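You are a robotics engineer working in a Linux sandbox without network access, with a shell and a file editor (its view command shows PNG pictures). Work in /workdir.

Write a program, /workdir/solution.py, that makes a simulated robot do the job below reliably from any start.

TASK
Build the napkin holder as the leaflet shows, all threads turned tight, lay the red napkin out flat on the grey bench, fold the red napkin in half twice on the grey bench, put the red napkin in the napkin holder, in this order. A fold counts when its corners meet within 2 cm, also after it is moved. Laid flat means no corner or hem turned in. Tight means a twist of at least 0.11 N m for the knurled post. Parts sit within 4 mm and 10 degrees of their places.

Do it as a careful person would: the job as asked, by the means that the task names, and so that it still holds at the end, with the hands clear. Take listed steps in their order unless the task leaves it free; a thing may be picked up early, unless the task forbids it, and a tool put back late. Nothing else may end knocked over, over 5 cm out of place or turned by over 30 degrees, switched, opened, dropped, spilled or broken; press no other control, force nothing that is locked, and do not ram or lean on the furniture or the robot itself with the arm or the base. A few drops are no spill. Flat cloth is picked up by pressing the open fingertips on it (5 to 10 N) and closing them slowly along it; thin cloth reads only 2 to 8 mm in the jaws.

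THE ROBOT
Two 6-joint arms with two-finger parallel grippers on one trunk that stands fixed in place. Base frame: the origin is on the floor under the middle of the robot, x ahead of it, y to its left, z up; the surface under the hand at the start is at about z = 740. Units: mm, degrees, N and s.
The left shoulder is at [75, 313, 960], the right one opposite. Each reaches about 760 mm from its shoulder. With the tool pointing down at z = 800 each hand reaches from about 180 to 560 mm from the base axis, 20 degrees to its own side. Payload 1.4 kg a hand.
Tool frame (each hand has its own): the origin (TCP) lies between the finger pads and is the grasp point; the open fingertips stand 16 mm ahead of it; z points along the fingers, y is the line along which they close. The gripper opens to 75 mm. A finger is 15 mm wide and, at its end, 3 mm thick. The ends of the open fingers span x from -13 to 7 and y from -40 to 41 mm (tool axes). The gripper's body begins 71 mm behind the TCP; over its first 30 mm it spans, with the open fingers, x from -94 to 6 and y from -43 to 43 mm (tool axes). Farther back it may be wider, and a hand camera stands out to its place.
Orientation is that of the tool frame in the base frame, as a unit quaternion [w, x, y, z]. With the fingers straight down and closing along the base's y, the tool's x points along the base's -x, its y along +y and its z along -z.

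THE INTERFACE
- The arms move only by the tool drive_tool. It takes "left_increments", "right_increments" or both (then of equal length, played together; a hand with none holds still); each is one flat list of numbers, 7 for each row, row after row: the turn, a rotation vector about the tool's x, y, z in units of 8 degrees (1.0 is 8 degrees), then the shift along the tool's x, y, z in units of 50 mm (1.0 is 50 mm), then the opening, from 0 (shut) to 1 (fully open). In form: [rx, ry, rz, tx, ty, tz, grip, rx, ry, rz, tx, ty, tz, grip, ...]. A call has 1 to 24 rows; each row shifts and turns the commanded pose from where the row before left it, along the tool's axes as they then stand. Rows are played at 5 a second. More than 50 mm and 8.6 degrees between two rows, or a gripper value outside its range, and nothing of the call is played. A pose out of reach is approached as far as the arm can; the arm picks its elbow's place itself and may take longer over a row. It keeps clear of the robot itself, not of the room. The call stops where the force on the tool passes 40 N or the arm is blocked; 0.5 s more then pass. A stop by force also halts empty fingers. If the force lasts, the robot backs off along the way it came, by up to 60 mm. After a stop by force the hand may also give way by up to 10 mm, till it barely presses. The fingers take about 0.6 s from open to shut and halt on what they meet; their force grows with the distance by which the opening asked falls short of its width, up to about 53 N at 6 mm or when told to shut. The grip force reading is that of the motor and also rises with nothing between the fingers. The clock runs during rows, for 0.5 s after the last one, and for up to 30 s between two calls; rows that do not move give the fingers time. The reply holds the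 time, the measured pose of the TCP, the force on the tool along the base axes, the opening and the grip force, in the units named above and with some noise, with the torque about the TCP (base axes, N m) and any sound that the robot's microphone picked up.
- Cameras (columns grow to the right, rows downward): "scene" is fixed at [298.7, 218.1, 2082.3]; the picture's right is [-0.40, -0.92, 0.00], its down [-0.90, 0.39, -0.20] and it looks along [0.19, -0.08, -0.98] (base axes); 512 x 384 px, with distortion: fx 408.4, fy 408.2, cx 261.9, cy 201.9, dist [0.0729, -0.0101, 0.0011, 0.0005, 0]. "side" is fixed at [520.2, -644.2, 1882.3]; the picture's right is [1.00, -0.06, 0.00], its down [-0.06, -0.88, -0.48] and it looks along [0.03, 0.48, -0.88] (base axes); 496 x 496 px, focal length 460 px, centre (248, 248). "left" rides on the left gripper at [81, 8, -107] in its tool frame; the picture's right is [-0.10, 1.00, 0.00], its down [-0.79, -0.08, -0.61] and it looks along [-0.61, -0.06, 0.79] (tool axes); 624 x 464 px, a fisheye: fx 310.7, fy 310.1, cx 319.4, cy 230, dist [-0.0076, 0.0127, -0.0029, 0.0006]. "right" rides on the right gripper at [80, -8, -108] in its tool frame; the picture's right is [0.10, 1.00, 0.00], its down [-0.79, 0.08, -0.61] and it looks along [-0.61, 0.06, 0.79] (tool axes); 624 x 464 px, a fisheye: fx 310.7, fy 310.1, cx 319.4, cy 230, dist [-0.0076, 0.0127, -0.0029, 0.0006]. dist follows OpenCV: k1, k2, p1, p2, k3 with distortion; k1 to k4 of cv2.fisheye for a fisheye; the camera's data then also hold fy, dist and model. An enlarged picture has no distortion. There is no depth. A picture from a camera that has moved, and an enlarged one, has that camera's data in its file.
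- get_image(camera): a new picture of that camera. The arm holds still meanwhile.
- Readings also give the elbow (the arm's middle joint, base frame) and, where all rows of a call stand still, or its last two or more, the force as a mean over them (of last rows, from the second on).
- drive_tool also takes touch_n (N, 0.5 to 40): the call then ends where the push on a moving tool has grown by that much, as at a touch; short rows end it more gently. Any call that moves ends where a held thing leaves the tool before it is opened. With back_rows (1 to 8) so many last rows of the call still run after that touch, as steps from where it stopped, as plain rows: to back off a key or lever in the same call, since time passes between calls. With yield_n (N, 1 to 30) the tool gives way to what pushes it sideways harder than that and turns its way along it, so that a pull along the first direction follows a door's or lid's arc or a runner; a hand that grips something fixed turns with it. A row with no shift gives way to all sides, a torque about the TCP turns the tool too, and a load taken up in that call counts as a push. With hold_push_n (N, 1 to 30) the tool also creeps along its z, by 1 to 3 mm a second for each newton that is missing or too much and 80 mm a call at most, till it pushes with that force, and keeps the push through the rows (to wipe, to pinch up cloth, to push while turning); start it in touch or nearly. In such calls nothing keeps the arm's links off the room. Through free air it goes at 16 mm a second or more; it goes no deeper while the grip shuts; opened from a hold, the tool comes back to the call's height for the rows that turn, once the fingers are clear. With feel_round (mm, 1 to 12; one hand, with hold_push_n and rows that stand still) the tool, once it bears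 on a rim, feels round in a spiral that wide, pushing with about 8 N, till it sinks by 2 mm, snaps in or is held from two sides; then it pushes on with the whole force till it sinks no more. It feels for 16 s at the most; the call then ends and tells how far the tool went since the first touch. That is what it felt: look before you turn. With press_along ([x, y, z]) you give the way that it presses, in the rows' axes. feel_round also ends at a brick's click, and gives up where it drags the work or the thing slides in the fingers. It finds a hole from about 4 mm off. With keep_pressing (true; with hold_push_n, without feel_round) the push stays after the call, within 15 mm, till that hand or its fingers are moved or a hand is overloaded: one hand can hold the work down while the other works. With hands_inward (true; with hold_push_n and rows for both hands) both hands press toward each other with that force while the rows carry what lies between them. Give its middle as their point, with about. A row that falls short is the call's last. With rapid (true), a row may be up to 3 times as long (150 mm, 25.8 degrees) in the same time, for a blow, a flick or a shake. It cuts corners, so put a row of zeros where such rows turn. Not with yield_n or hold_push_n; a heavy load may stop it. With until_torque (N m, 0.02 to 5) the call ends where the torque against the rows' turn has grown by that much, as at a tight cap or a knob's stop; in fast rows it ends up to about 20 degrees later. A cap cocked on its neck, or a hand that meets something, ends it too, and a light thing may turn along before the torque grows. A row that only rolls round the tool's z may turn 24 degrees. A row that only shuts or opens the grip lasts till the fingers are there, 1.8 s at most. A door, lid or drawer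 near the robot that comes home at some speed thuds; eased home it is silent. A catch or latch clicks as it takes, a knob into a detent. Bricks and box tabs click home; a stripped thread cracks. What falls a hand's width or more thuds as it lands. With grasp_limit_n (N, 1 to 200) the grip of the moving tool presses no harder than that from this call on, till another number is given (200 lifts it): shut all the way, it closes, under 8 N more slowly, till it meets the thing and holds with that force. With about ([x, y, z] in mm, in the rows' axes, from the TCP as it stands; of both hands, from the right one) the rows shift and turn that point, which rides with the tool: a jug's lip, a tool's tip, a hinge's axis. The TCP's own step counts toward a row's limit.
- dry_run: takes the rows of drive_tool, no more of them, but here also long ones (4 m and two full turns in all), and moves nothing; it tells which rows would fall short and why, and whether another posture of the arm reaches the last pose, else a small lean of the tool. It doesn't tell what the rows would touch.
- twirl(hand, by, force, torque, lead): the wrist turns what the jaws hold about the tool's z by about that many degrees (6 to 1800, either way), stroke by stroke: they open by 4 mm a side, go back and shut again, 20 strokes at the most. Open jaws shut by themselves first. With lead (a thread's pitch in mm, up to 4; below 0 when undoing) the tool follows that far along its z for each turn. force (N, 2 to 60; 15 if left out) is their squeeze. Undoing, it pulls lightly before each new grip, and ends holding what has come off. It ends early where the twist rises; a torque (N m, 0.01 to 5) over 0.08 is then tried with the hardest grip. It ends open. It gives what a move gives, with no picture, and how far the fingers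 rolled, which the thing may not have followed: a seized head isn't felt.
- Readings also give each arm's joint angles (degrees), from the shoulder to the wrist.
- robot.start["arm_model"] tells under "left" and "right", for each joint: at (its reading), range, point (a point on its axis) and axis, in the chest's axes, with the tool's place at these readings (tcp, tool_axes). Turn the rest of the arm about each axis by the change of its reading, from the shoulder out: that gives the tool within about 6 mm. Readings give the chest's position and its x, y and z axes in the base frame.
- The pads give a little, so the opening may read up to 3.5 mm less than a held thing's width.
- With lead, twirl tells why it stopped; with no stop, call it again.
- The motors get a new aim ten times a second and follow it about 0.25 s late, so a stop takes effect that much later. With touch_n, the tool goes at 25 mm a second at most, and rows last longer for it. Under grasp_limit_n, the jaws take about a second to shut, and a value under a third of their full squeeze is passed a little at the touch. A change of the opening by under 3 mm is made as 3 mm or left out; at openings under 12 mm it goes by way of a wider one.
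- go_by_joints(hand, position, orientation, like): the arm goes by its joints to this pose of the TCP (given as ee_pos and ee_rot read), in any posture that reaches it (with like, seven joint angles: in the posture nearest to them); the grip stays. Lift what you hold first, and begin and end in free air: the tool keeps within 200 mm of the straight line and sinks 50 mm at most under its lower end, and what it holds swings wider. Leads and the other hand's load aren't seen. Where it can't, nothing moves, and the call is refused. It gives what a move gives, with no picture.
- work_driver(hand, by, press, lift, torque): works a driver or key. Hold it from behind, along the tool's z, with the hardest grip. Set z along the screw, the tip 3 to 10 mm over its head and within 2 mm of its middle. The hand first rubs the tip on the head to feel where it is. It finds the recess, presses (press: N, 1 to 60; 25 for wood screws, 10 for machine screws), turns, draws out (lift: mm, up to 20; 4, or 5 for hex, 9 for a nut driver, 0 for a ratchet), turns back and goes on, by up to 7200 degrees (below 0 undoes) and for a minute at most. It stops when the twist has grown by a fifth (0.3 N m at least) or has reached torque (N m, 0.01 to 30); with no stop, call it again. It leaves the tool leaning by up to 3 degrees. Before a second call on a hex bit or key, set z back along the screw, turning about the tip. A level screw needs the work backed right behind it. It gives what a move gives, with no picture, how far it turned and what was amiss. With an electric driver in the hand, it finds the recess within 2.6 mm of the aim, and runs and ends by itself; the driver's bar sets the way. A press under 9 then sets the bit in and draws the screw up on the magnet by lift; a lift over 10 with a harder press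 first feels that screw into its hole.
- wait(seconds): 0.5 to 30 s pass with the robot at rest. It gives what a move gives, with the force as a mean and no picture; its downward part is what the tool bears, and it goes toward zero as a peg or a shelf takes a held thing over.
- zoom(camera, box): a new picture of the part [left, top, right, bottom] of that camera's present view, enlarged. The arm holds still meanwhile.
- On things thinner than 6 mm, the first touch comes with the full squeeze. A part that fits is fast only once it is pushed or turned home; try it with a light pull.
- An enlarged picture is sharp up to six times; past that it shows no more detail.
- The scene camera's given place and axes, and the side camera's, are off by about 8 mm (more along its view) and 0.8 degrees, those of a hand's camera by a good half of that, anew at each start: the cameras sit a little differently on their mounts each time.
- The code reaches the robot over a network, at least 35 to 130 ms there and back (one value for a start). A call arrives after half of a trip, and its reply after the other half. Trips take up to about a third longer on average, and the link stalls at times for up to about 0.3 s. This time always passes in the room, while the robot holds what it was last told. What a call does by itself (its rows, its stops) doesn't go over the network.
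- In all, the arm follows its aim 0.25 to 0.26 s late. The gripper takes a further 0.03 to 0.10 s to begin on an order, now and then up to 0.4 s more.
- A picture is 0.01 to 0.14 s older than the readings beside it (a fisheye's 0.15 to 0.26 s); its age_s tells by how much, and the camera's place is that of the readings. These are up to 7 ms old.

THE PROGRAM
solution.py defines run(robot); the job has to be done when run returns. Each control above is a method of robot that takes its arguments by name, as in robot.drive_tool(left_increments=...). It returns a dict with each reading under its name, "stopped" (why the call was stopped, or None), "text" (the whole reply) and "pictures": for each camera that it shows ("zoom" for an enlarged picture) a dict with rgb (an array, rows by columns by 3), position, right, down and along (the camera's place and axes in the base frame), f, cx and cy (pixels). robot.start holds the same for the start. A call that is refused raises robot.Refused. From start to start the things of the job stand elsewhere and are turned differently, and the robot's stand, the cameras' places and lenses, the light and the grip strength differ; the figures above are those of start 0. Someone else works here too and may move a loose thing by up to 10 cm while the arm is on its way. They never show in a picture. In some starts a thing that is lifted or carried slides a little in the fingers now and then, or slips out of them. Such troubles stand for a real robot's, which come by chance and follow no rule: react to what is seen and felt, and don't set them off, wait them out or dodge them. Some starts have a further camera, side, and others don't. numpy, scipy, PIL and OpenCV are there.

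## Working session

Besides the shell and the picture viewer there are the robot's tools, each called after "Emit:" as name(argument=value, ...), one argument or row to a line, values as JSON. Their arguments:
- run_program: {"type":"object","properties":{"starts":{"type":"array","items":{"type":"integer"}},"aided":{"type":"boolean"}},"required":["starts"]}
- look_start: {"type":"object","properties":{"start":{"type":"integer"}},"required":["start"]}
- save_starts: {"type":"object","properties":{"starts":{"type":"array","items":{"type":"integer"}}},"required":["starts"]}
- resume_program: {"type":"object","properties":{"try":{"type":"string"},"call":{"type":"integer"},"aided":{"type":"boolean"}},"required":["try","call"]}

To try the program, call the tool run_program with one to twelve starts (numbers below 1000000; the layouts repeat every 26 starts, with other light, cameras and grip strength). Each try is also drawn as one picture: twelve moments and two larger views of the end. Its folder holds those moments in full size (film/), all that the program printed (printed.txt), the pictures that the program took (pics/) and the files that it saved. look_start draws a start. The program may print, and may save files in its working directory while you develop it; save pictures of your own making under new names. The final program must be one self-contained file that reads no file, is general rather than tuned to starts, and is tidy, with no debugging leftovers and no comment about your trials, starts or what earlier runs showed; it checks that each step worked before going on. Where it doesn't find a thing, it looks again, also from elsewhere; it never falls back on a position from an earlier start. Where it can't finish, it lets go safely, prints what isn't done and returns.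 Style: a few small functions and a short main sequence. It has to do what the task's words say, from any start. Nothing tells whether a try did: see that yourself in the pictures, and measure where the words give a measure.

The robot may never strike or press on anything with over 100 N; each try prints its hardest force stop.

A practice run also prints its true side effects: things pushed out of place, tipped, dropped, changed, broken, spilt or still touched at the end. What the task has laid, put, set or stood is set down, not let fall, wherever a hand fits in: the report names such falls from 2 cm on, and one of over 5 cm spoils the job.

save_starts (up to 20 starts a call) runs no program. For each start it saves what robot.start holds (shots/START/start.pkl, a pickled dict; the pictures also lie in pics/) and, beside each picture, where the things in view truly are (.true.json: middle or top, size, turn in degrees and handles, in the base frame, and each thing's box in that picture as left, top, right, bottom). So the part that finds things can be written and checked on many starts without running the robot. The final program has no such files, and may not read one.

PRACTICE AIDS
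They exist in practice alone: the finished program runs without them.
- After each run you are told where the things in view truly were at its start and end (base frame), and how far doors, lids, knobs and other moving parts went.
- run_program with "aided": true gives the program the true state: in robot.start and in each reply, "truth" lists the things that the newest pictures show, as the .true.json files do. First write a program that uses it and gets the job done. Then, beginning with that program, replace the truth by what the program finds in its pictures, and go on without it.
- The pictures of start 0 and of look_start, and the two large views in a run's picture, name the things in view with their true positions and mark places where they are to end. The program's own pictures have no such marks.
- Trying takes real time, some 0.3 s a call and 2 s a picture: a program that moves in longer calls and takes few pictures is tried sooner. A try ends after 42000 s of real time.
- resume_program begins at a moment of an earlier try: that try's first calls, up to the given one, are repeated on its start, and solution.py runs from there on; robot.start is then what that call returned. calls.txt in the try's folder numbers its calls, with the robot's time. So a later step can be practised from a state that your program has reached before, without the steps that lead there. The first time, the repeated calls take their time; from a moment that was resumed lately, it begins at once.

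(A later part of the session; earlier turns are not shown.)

```bash
cd /workdir; ./st.sh 170 | cut -c1-520; cat tests/full0.py; sed -n 1,60p dev/devtail.py
```

```text
06:05
167: drag BUILT17 1:27 r 2:26 r 3:30 r 4:19 r 5:24 r 6:22 r 7:28 r 8:74 H 9:97 FLAT43 10:97 F 11:(2,9) b1,0,1 w 12:(11,13) b10,8,6 T 13:(11,13) b10,7,7 F 14:<13> e16 drag TWIST-pop [the holder is not where it w] 15:<13> e16 drag 16:<13> e16 drag 17:<13> e15 STOW 18:<10> e14 DONE54 STOW11 19:<18> e35 STOW 20:<29> e54 STOW 21:<33> e60 END | 61min
60: drag [a rail does not come up as i] [a rail does not snap in] [a rail does not snap in] [a rail has shifted in the ri] BUILT24 1:23 r 2:31 r 3:72 H 4:98 FLAT34 5:98 F 6:(6,9) b1,1,2 w 7:(13,14) b10,8,7 T 8:(13,15) b8,7,8 F 9:<17> e15 drag 10:<17> e15 STOW 11:<20> e16 DONE45 STOW15 12:<16> e13 noplan END | 48min
69: drag [a post slipped out of the le] [a rail does not come up as i] [a rail slipped out of the le] [the left hand missed a rail] [a rail does not come up as i] [a rail slipped out of the le] BUILT23 1:29 r 2:28 r 3:72 r 4:74 r 5:71 i* 6:71 H 7:95 i* 8:95 s 9:100 FLAT40 10:100 F 11:(1,1) b1,-0,-1 w 12:(6,8) b6,7,5 T 13:(7,8) b6,3,4 w* 14:(7,8) b6,6,4 F 15:<15> e26 R 16:<20> e33 [the corners of the second fo] 17:<20> r 18:<48> r 19:(11,19) r* 20:27 r 21:47 r 22:55 r 23:55 r STOPPED END | 75min
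76: drag [a post slipped out of the le] [no hand can get at a post] [no hand can get at a post] [no hand can get at a post] [no hand can get at a post] [no hand can get at a post] [no hand can get at a post] [no hand can get at a post] [no hand can get at a post] [no hand can get at a post] [no hand can get at a post] END | 11min
79: drag BUILT19 1:28 r 2:48 H 3:97 FLAT24 4:97 F 5:(4,13) b1,0,-1 w 6:(9,14) b6,8,9 T 7:(9,14) b4,5,8 F 8:<13> e14 drag [a rail does not snap in] [a rail has shifted in the ri] 9:<13> e156 [the corners of the second fo] 10:<13> drag 11:<13> r 12:26 r 13:35 r 14:64 H 15:82 s 16:77 s 17:75 r 18:56 H 19:85 s 20:87 s 21:85 H 22:80 s 23:93 s 24:96 s 25:96 s 26:97 r 27:75 r 28:76 i* STOPPED END | 75min
82: drag [the holder cannot be brought] drag [the right hand cannot reach ] BUILT20 1:27 drag TWIST-pop [the holder is not where it w] 2:27 r 3:51 r 4:73 H 5:98 s 6:97 s 7:95 s 8:96 r 9:73 i* 10:74 i* 11:73 H 12:90 s 13:90 s 14:87 s 15:97 i* 16:98 s 17:98 H 18:93 s 19:93 s 20:94 s 21:94 s 22:95 r 23:74 i* 24:73 r 25:73 H 26:95 r 27:74 i* 28:73 i* 29:74 H 30:92 s 31:93 s 32:85 H 33:89 s 34:90 s 35:96 r 36:74 H 37:95 s 38:98 i* 39:98 FLAT68 40:98 F 41:(2,4) b-0,1,-1 w 42:(10,14) b10,9,7 T 43:(9,14) b10,7,9 F STOPPED 
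84: BUILT19 1:28 r 2:54 H 3:95 s 4:99 FLAT25 5:99 F 6:(2,3) b-0,-0,1 w 7:(7,10) b8,11,12 T 8:(7,10) b8,11,10 F 9:<14> e20 drag TWIST [the holder is not where it w] 10:<14> e20 drag [the holder cannot be brought] 11:<14> e20 drag [the holder cannot be brought] 12:<14> e20 STOW 13:<15> e21 STOW15 [a pinch did not take] 14:<13> e22 STOW15 [a pinch did not take] 15:<13> e21 STOW15 [a pinch did not take] 16:<13> e21 STOW11 [a pinch did not take] 17:<14> e21 STOW15 [a pinch did not take] 18:<13> e21 STOW15 [a pinch did n
88: BUILT19 1:28 r 2:33 r 3:43 r 4:45 r 5:77 H 6:97 FLAT32 7:97 F 8:(2,4) b-0,1,1 w 9:(9,10) b7,10,10 T 10:(9,10) b7,11,10 F 11:<13> e12 drag 12:<13> e12 drag [the holder cannot be brought] 13:<13> e11 drag [the holder cannot be brought] 14:<13> e11 STOW20 15:<13> e10 DONE43 STOW 16:<15> e10 STOW 17:<16> e12 STOW 18:<15> e15 END | 49min
91: drag BUILT21 1:28 r 2:70 H 3:96 FLAT27 4:96 F 5:(7,13) b-1,-0,-1 w 6:(11,19) b6,7,6 T 7:(10,18) b7,7,6 F 8:<19> e11 drag 9:<19> e12 drag [the holder cannot be brought] 10:<19> e11 STOW 11:<20> e13 DONE48 STOW11 12:<15> e15 noplan END | 53min
92: drag [a post slipped out of the le] [a rail does not snap in] BUILT23 1:30 r 2:47 r 3:71 i* 4:71 i* 5:70 H 6:93 i* 7:93 i* 8:93 r 9:75 i* 10:75 i* 11:75 H 12:95 i* 13:95 s 14:99 i* 15:100 r 16:76 H 17:97 i* 18:97 s 19:99 FLAT48 20:99 F 21:(4,9) b0,-0,0 w 22:(6,13) b5,5,7 T 23:(6,13) b6,6,7 F 24:<12> e15 drag 25:<12> e14 STOW 26:<13> e13 DONE57 STOW 27:<14> e12 STOW 28:<13> e13 STOW 29:<13> e12 END | 62min
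97: [no hand can get at a post] [the fingers of the two hands] [the fingers of the two hands] BUILT21 1:26 r 2:76 H 3:92 s 4:99 FLAT27 5:99 F 6:(3,5) b1,1,0 w 7:(10,12) b11,9,6 T 8:(10,12) b11,5,6 F 9:<14> e14 drag 10:<14> e13 STOW [a pinch did not take] 11:<12> e18 STOW [a pinch did not take] 12:<13> e18 STOW20 [a pinch did not take] 13:<13> e16 STOW [a pinch did not take] 14:<13> e19 STOW [a pinch did not take] 15:<13> e18 STOW20 [a pinch did not take] 16:<13> drag 17:<13> drag 18:<13> u 19:48 r 20:53 H 21:96 s 2
98: drag BUILT19 1:29 r 2:57 r 3:74 H 4:74 s 5:69 r 6:56 H 7:82 s 8:83 s 9:83 H 10:71 i* 11:72 i* 12:72 T 13:73 s 14:75 r 15:66 i* 16:67 i* 17:66 H 18:91 s 19:95 FLAT48 20:95 F 21:(19,29) b11,20,25 [the corners of the first fol] 22:(19,29) u 23:78 H 24:92 s 25:94 s 26:97 s 27:94 s 28:93 H 29:86 s 30:87 s 31:83 r 32:69 H 33:88 s 34:92 s 35:95 s 36:95 s 37:99 FLAT68 38:99 F 39:(2,5) b-1,1,0 w 40:(9,17) b12,8,6 T 41:(10,17) b12,9,6 F STOPPED END | 76min
class Stop(BaseException): pass
_hot = [_tm.time()]; story = []; count = [0]; cur = {}
def hot(robot):
    stops = open('/workdir/stop').read().split() if _os.path.exists('/workdir/stop') else []
    if str(start_no()) in stops or 'all' in stops or _tm.time() - robot.t0 > CAP: raise Stop()
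    if _os.path.exists('/workdir/hot.py') and _os.path.getmtime('/workdir/hot.py') != _hot[0]:
        _hot[0] = _os.path.getmtime('/workdir/hot.py'); exec(compile(open('/workdir/hot.py').read(), 'hot.py', 'exec'), globals()); print('[hot]'); return True
_zoom = Rig.zoom
def _zoom2(s, *a, **k):
    s.last_zoom = _zoom(s, *a, **k); return s.last_zoom
Rig.zoom = _zoom2
def tell(s):
    story.append(s); print('STORY', s); open('story.txt', 'w').write(' '.join(story) + f' | {(_tm.time() - cur["t0"]) / 60:.0f}min\n')
_survey = survey
def survey(room):
    _survey(room); robot = room.rig.robot; cur['room'] = room
    d = [(at(p) - t['centre'])[:2] for n, p in (('napkin holder', room.holder), ('rail board', room.board)) for t in robot.truth if t['name'] == n and 'centre' in t]
    room.off = np.r_[np.mean(d, 0), 0] if d else np.zeros(3); checkpoint(room, 'surveyed'); clock(room, 'surveyed')
_run = run
@guard
def run(robot):
    cur['t0'] = robot.t0
    try: hot(robot); _run(robot)
    except Stop: tell('STOPPED')
    finally: tell('END'); say(open('story.txt').read())


import pickle as _pk, time as _tm
np.set_printoptions(precision=1, suppress=True, linewidth=170)
class _Log:
    """dev wrapper: records every call"""
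    def __init__(s, robot):
        s._r = robot; s.start = robot.start; s.Refused = robot.Refused; s.n = 0; s.last = robot.start; s.truth = robot.start.get('truth', [])
        s.f = open('calls.pkl', 'wb'); _pk.dump(('start', {}, robot.start), s.f); s.t0 = _tm.time()
    def __getattr__(s, name):
        def call(**k):
            r = getattr(s._r, name)(**k); s.n += 1; s.last = r
            if 'truth' in r: s.truth = r['truth']
            _pk.dump((name, k, r), s.f); s.f.flush()
            if r.get('stopped'): print('   [%d stopped] %s' % (s.n, r['stopped'][:150]))
            for key in r:
                if 'sound' in key or 'heard' in key: print('   [%d %s] %s' % (s.n, key, r[key]))
            return r
        return call
def things(rig, name):
    return [t for t in rig.robot.truth if t['name'] == name]
class _P(_pk.Pickler):
    def persistent_id(s, o):
        if isinstance(o, _Log): return 'robot'
        if isinstance(o, type) and globals().get(o.__name__) is o: return 'G:' + o.__name__
    def reducer_override(s, o):
        if globals().get(type(o).__name__) is type(o) and not isinstance(o, (_Log, tuple)):
            d = dict(o.__dict__)
            if isinstance(o, View): d['tones'] = {}
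            return (object.__new__, (type(o),), d)
        return NotImplemented
def checkpoint(room, name, extra=None):
    n = room.rig.robot.n
    with open(f'ck_{n}.pkl', 'wb') as f: _P(f).dump((room, extra, n))
    print(f'[checkpoint {name}: call {n}]')
def restore(robot, run, n):
    class U(_pk.Unpickler):
        def persistent_load(s, i): return robot if i == 'robot' else globals()[i[2:]]
    room, extra, robot.n = U(open(f'/workdir/runs/{run}/ck_{n}.pkl', 'rb')).load()
    return room, extra
def keep(view, name):
    cv2.imwrite(name + '.png', view.rgb[..., ::-1])
    d = {k: v for k, v in view.__dict__.items() if k not in ('tones', 'hand')}; d['hand'] = view.hand.name if view.hand else None
    _pk.dump(d, open(name + '.pk', 'wb'))
import os as _os
def start_no(): return int(_os.getcwd().split('start')[-1].split('_')[0])
def surveyed(robot):
    """dev: survey with cache per start number"""
    path = f'/workdir/cache/{start_no()}.pkl'
    room = Room(robot); rig = room.rig
    if _os.path.exists(path):
        d = _pk.load(open(path, 'rb'))
        room.bench, room.holder, room.board, rig.scene_pose = d['room']
        for h in rig.hands: h.offsets, h.base, h.mount = d[h.name]
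        for h in rig.hands: h.follow(h.arc(rest_pose(h)) + [rest_pose(h)])
    else:
        survey(room)
        _pk.dump({'room': (room.bench, room.holder, room.board, rig.scene_pose), **{h.name: (h.offsets, h.base, h.mount) for h in rig.hands}}, open(path, 'wb'))
    robot.get_image(camera='scene')
    t = [t for t in robot.truth if t['name'] == 'napkin holder' and 'centre' in t]
```

```bash
cd /workdir; ls shots/18/pics; ./py - <<'E'
import json,glob
for t in json.load(open(glob.glob('shots/18/pics/*scene.true.json')[0])) if 1 else 0:
    print(str(t)[:200])
from PIL import Image
Image.open(glob.glob('shots/18/pics/*scene.png')[0]).resize((1024,768),Image.LANCZOS).save('a.png')
E
cat runs/170_start84/story.txt runs/170_start97/story.txt | cut -c400-1200
```

```text
000_left.json
000_left.png
000_left.true.json
000_right.json
000_right.png
000_right.true.json
000_scene.json
000_scene.png
000_scene.true.json
000_side.json
000_side.png
000_side.true.json
time_s
things
16:<13> e21 STOW11 [a pinch did not take] 17:<14> e21 STOW15 [a pinch did not take] 18:<13> e21 STOW15 [a pinch did not take] 19:<13> r* 20:34 drag 21:34 r 22:29 r 23:47 r 24:62 H 25:96 FLAT60 26:96 F 27:(3,10) b-1,-0,2 w 28:(9,12) b7,9,5 T 29:(9,12) b6,9,4 F 30:<16> e32 [the corners of the second fo] 31:<16> u 32:48 r 33:69 H STOPPED END | 77min
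did not take] 15:<13> e18 STOW20 [a pinch did not take] 16:<13> drag 17:<13> drag 18:<13> u 19:48 r 20:53 H 21:96 s 22:99 FLAT51 23:99 F 24:(4,8) b1,0,0 w 25:(14,19) b16,11,8 T 26:(13,18) b16,12,7 F 27:<19> e17 drag 28:<19> e17 STOW 29:<12> e17 DONE62 noplan END | 62min
```

View /workdir/a.png

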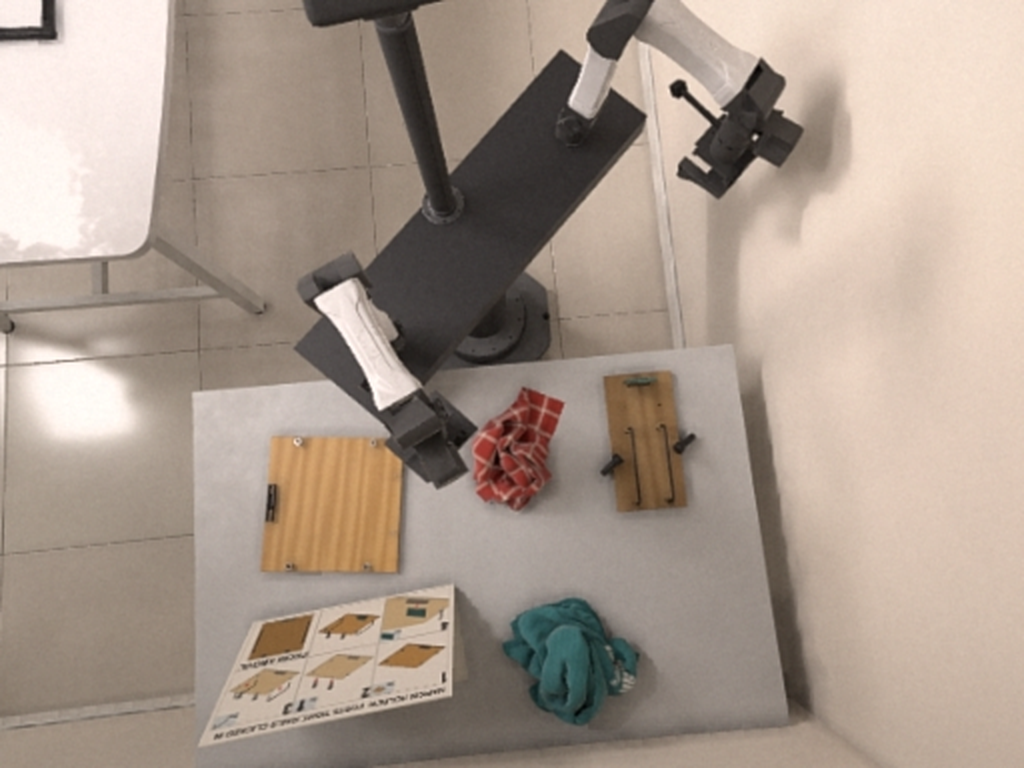

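```bash
cd /workdir; ./py - <<'E'
import re,glob
rows=[]
for f in sorted(glob.glob('runs/1[567]?_start*/story.txt')):
    run=f.split('/')[1]
    if int(run[:3])<156: continue
    t=re.sub(r'\[[^\]]*\]','',open(f).read())
    for m in re.finditer(r'\((\d+),(\d+)\)(?: b\S+)? +F\*? +\d+:<(\d+)>((?:(?! [ur]\*? |DONE|FLAT).)*)(DONE)?',t):
        seq=re.findall(r'(R|STOW)\d* +\d+:<(\d+)>',m[4])
        rows.append((int(m[2]),int(m[3]),' '.join(a[0]+b for a,b in seq),m[5] or '',run))
for r in sorted(rows): print(*r)
E
cat dev/sqdata.py | head -40; cat dev/reg.py | head -40
```

```text
6 18 R16 R32  156_start184
6 38 R46  156_start132
7 10 S41 DONE 167_start57
7 16 R13 DONE 159_start107
8 15 R20  170_start69
8 16 S17 DONE 167_start59
8 37   167_start53
8 48   159_start106
9 12  DONE 168_start74
10 13 S13 DONE 170_start88
10 14 S15 S13 S13 S13 S14 S13 S13  170_start84
10 17 R13 DONE 159_start54
11 11   156_start159
11 12 S10 DONE 167_start58
11 14 R21  168_start67
11 14 S7 DONE 168_start210
11 18 S23 R23 R23 R23 R23 R23  167_start61
12 12 R18 R18 R24  159_start132
12 14 S12 S13 S13 S13 S13 S13  170_start97
12 15 R13 S12 S13 S13 S12  167_start53
12 16   170_start84
12 17  DONE 168_start67
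12 22   167_start61
13 12 S13 DONE 170_start92
13 13 S10 DONE 170_start167
13 30 R19 R17 S27 R27 R27 R27 R27 R27  167_start53
13 47 S30 S29  168_start72
14 13   170_start79
14 16 R13 DONE 159_start54
14 16 S13 DONE 168_start211
15 17 S20 DONE 170_start60
15 21 S34 R34 R34 R34 R34 R34  167_start61
15 42 R36  156_start80
16 14 S15 DONE 167_start77
16 16 S22 DONE 167_start71
16 23   159_start55
17 10 S9 DONE 168_start75
17 12 R16 DONE 159_start159
17 18 R19  159_start133
18 19 S12 DONE 170_start97
18 19 S20 DONE 170_start91
19 12  DONE 168_start73
19 20 S37 R37 R37 R37 R37 R37  167_start52
19 23 R26 DONE 159_start133
19 49   159_start55
21 9 R8 DONE 159_start158
21 14 R13 R14 DONE 159_start185
22 23 R59  159_start80
24 36 R35  168_start62
27 39 R36 R28 R28 R21  156_start185
27 53   156_start107
from vc import *
import glob,io,contextlib
D=[]
for r in (156,159,167,168,*sys.argv[1:]):
    for d in sorted(glob.glob(f'/workdir/runs/{r}_start*')):
        run=d.split('/')[-1]
        for n in re.findall(r'(\d+):\S+ e\d+',open(d+'/story.txt').read()) if os.path.exists(d+'/story.txt') else []:
            name='n%02d'%int(n); v=kept(run,name); c=cl(run,name)
            if not hasattr(v,'ways') or not v.truth: continue
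            tc=np.array(v.truth[0]['own_corners'])
            D.append((run,name,max(norm(a-b) for a,b in itertools.combinations(tc,2)),v.ways,v.own))
pickle.dump(D,open('/workdir/cache/sq2.pk','wb')); print(len(D))
from vc import *
import io,contextlib
def order(cloth,sig=1.5,win=21,off=3):
    frame, size = cloth.rectangle()
    cells = np.dstack(np.mgrid[8 - size[0] / 2:size[0] / 2 - 8:2, 8 - size[1] / 2:size[1] / 2 - 8:2])
    red = cv2.GaussianBlur(cloth.read(cloth.red, cells @ frame[:2, :2].T + frame[:2, 3]), (0, 0), sig)
    out=[]
    for im in (red,red.T):
        pad=np.pad(im,off,mode='edge')
        out.append(min(cv2.matchTemplate(pad[i+25:i+25+win+2*off,j:j+win+2*off],np.ascontiguousarray(im[i:i+win,j:j+win]),cv2.TM_CCOEFF_NORMED).max() for i in np.linspace(0,len(im)-25-win,6).astype(int) for j in np.linspace(0,im.shape[1]-win,9).astype(int)))
    return min(out)
def square(cloth,r=25):
    frame,size=cloth.rectangle()
    return min(cloth.squareness(norm(cloth.plan.points[...,:2]-p[:2])<r,frame[:2,0]) for p in carry(frame,box(np.linspace(-65,65,7),np.linspace(-65,65,7),(0,))))
def folds_of(ways,own):
    f=object.__new__(Folds); f.inward,f.opened=ways; ws=[f.opened,square_to(f.opened),-f.opened,-square_to(f.opened)]
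    f.brim=lambda c,w,a=0.: c.margin(w,a)-own[np.argmax(np.array(ws)@w)]
    return f
if __name__=='__main__':
  for run,name,g,ways,own in sorted(pickle.load(open('/workdir/cache/sq2.pk','rb')),key=lambda d:d[2]):
    c=cl(run,name); f=folds_of(ways,own)
    with contextlib.redirect_stdout(io.StringIO()) as o: e=f.gap(c)
    if e<32: print(run[:3],run[9:],name,'true %3.0f e %2.0f'%(g,e),'ord %.2f %.2f sq %.2f'%(order(c),order(c,1.5,27),square(c)),re.sub(r'[.\n]| +(?= )','',o.getvalue()[9:]))
```

```bash
cd /workdir; sed -i 's/^CAP = 4500; EXTRA = 3/CAP = 5100; EXTRA = 4/; s/def persist(room, what, step, recover, most=10)/def persist(room, what, step, recover, most=14)/' tests/hooks.py; rm -f hot.py stop; cp -r src src_bak_0610; python3 build.py tests/hooks.py tests/full0.py; df -h /workdir | tail -1
```

```text
/dev/vda        252G   58G   25G  71% /
```

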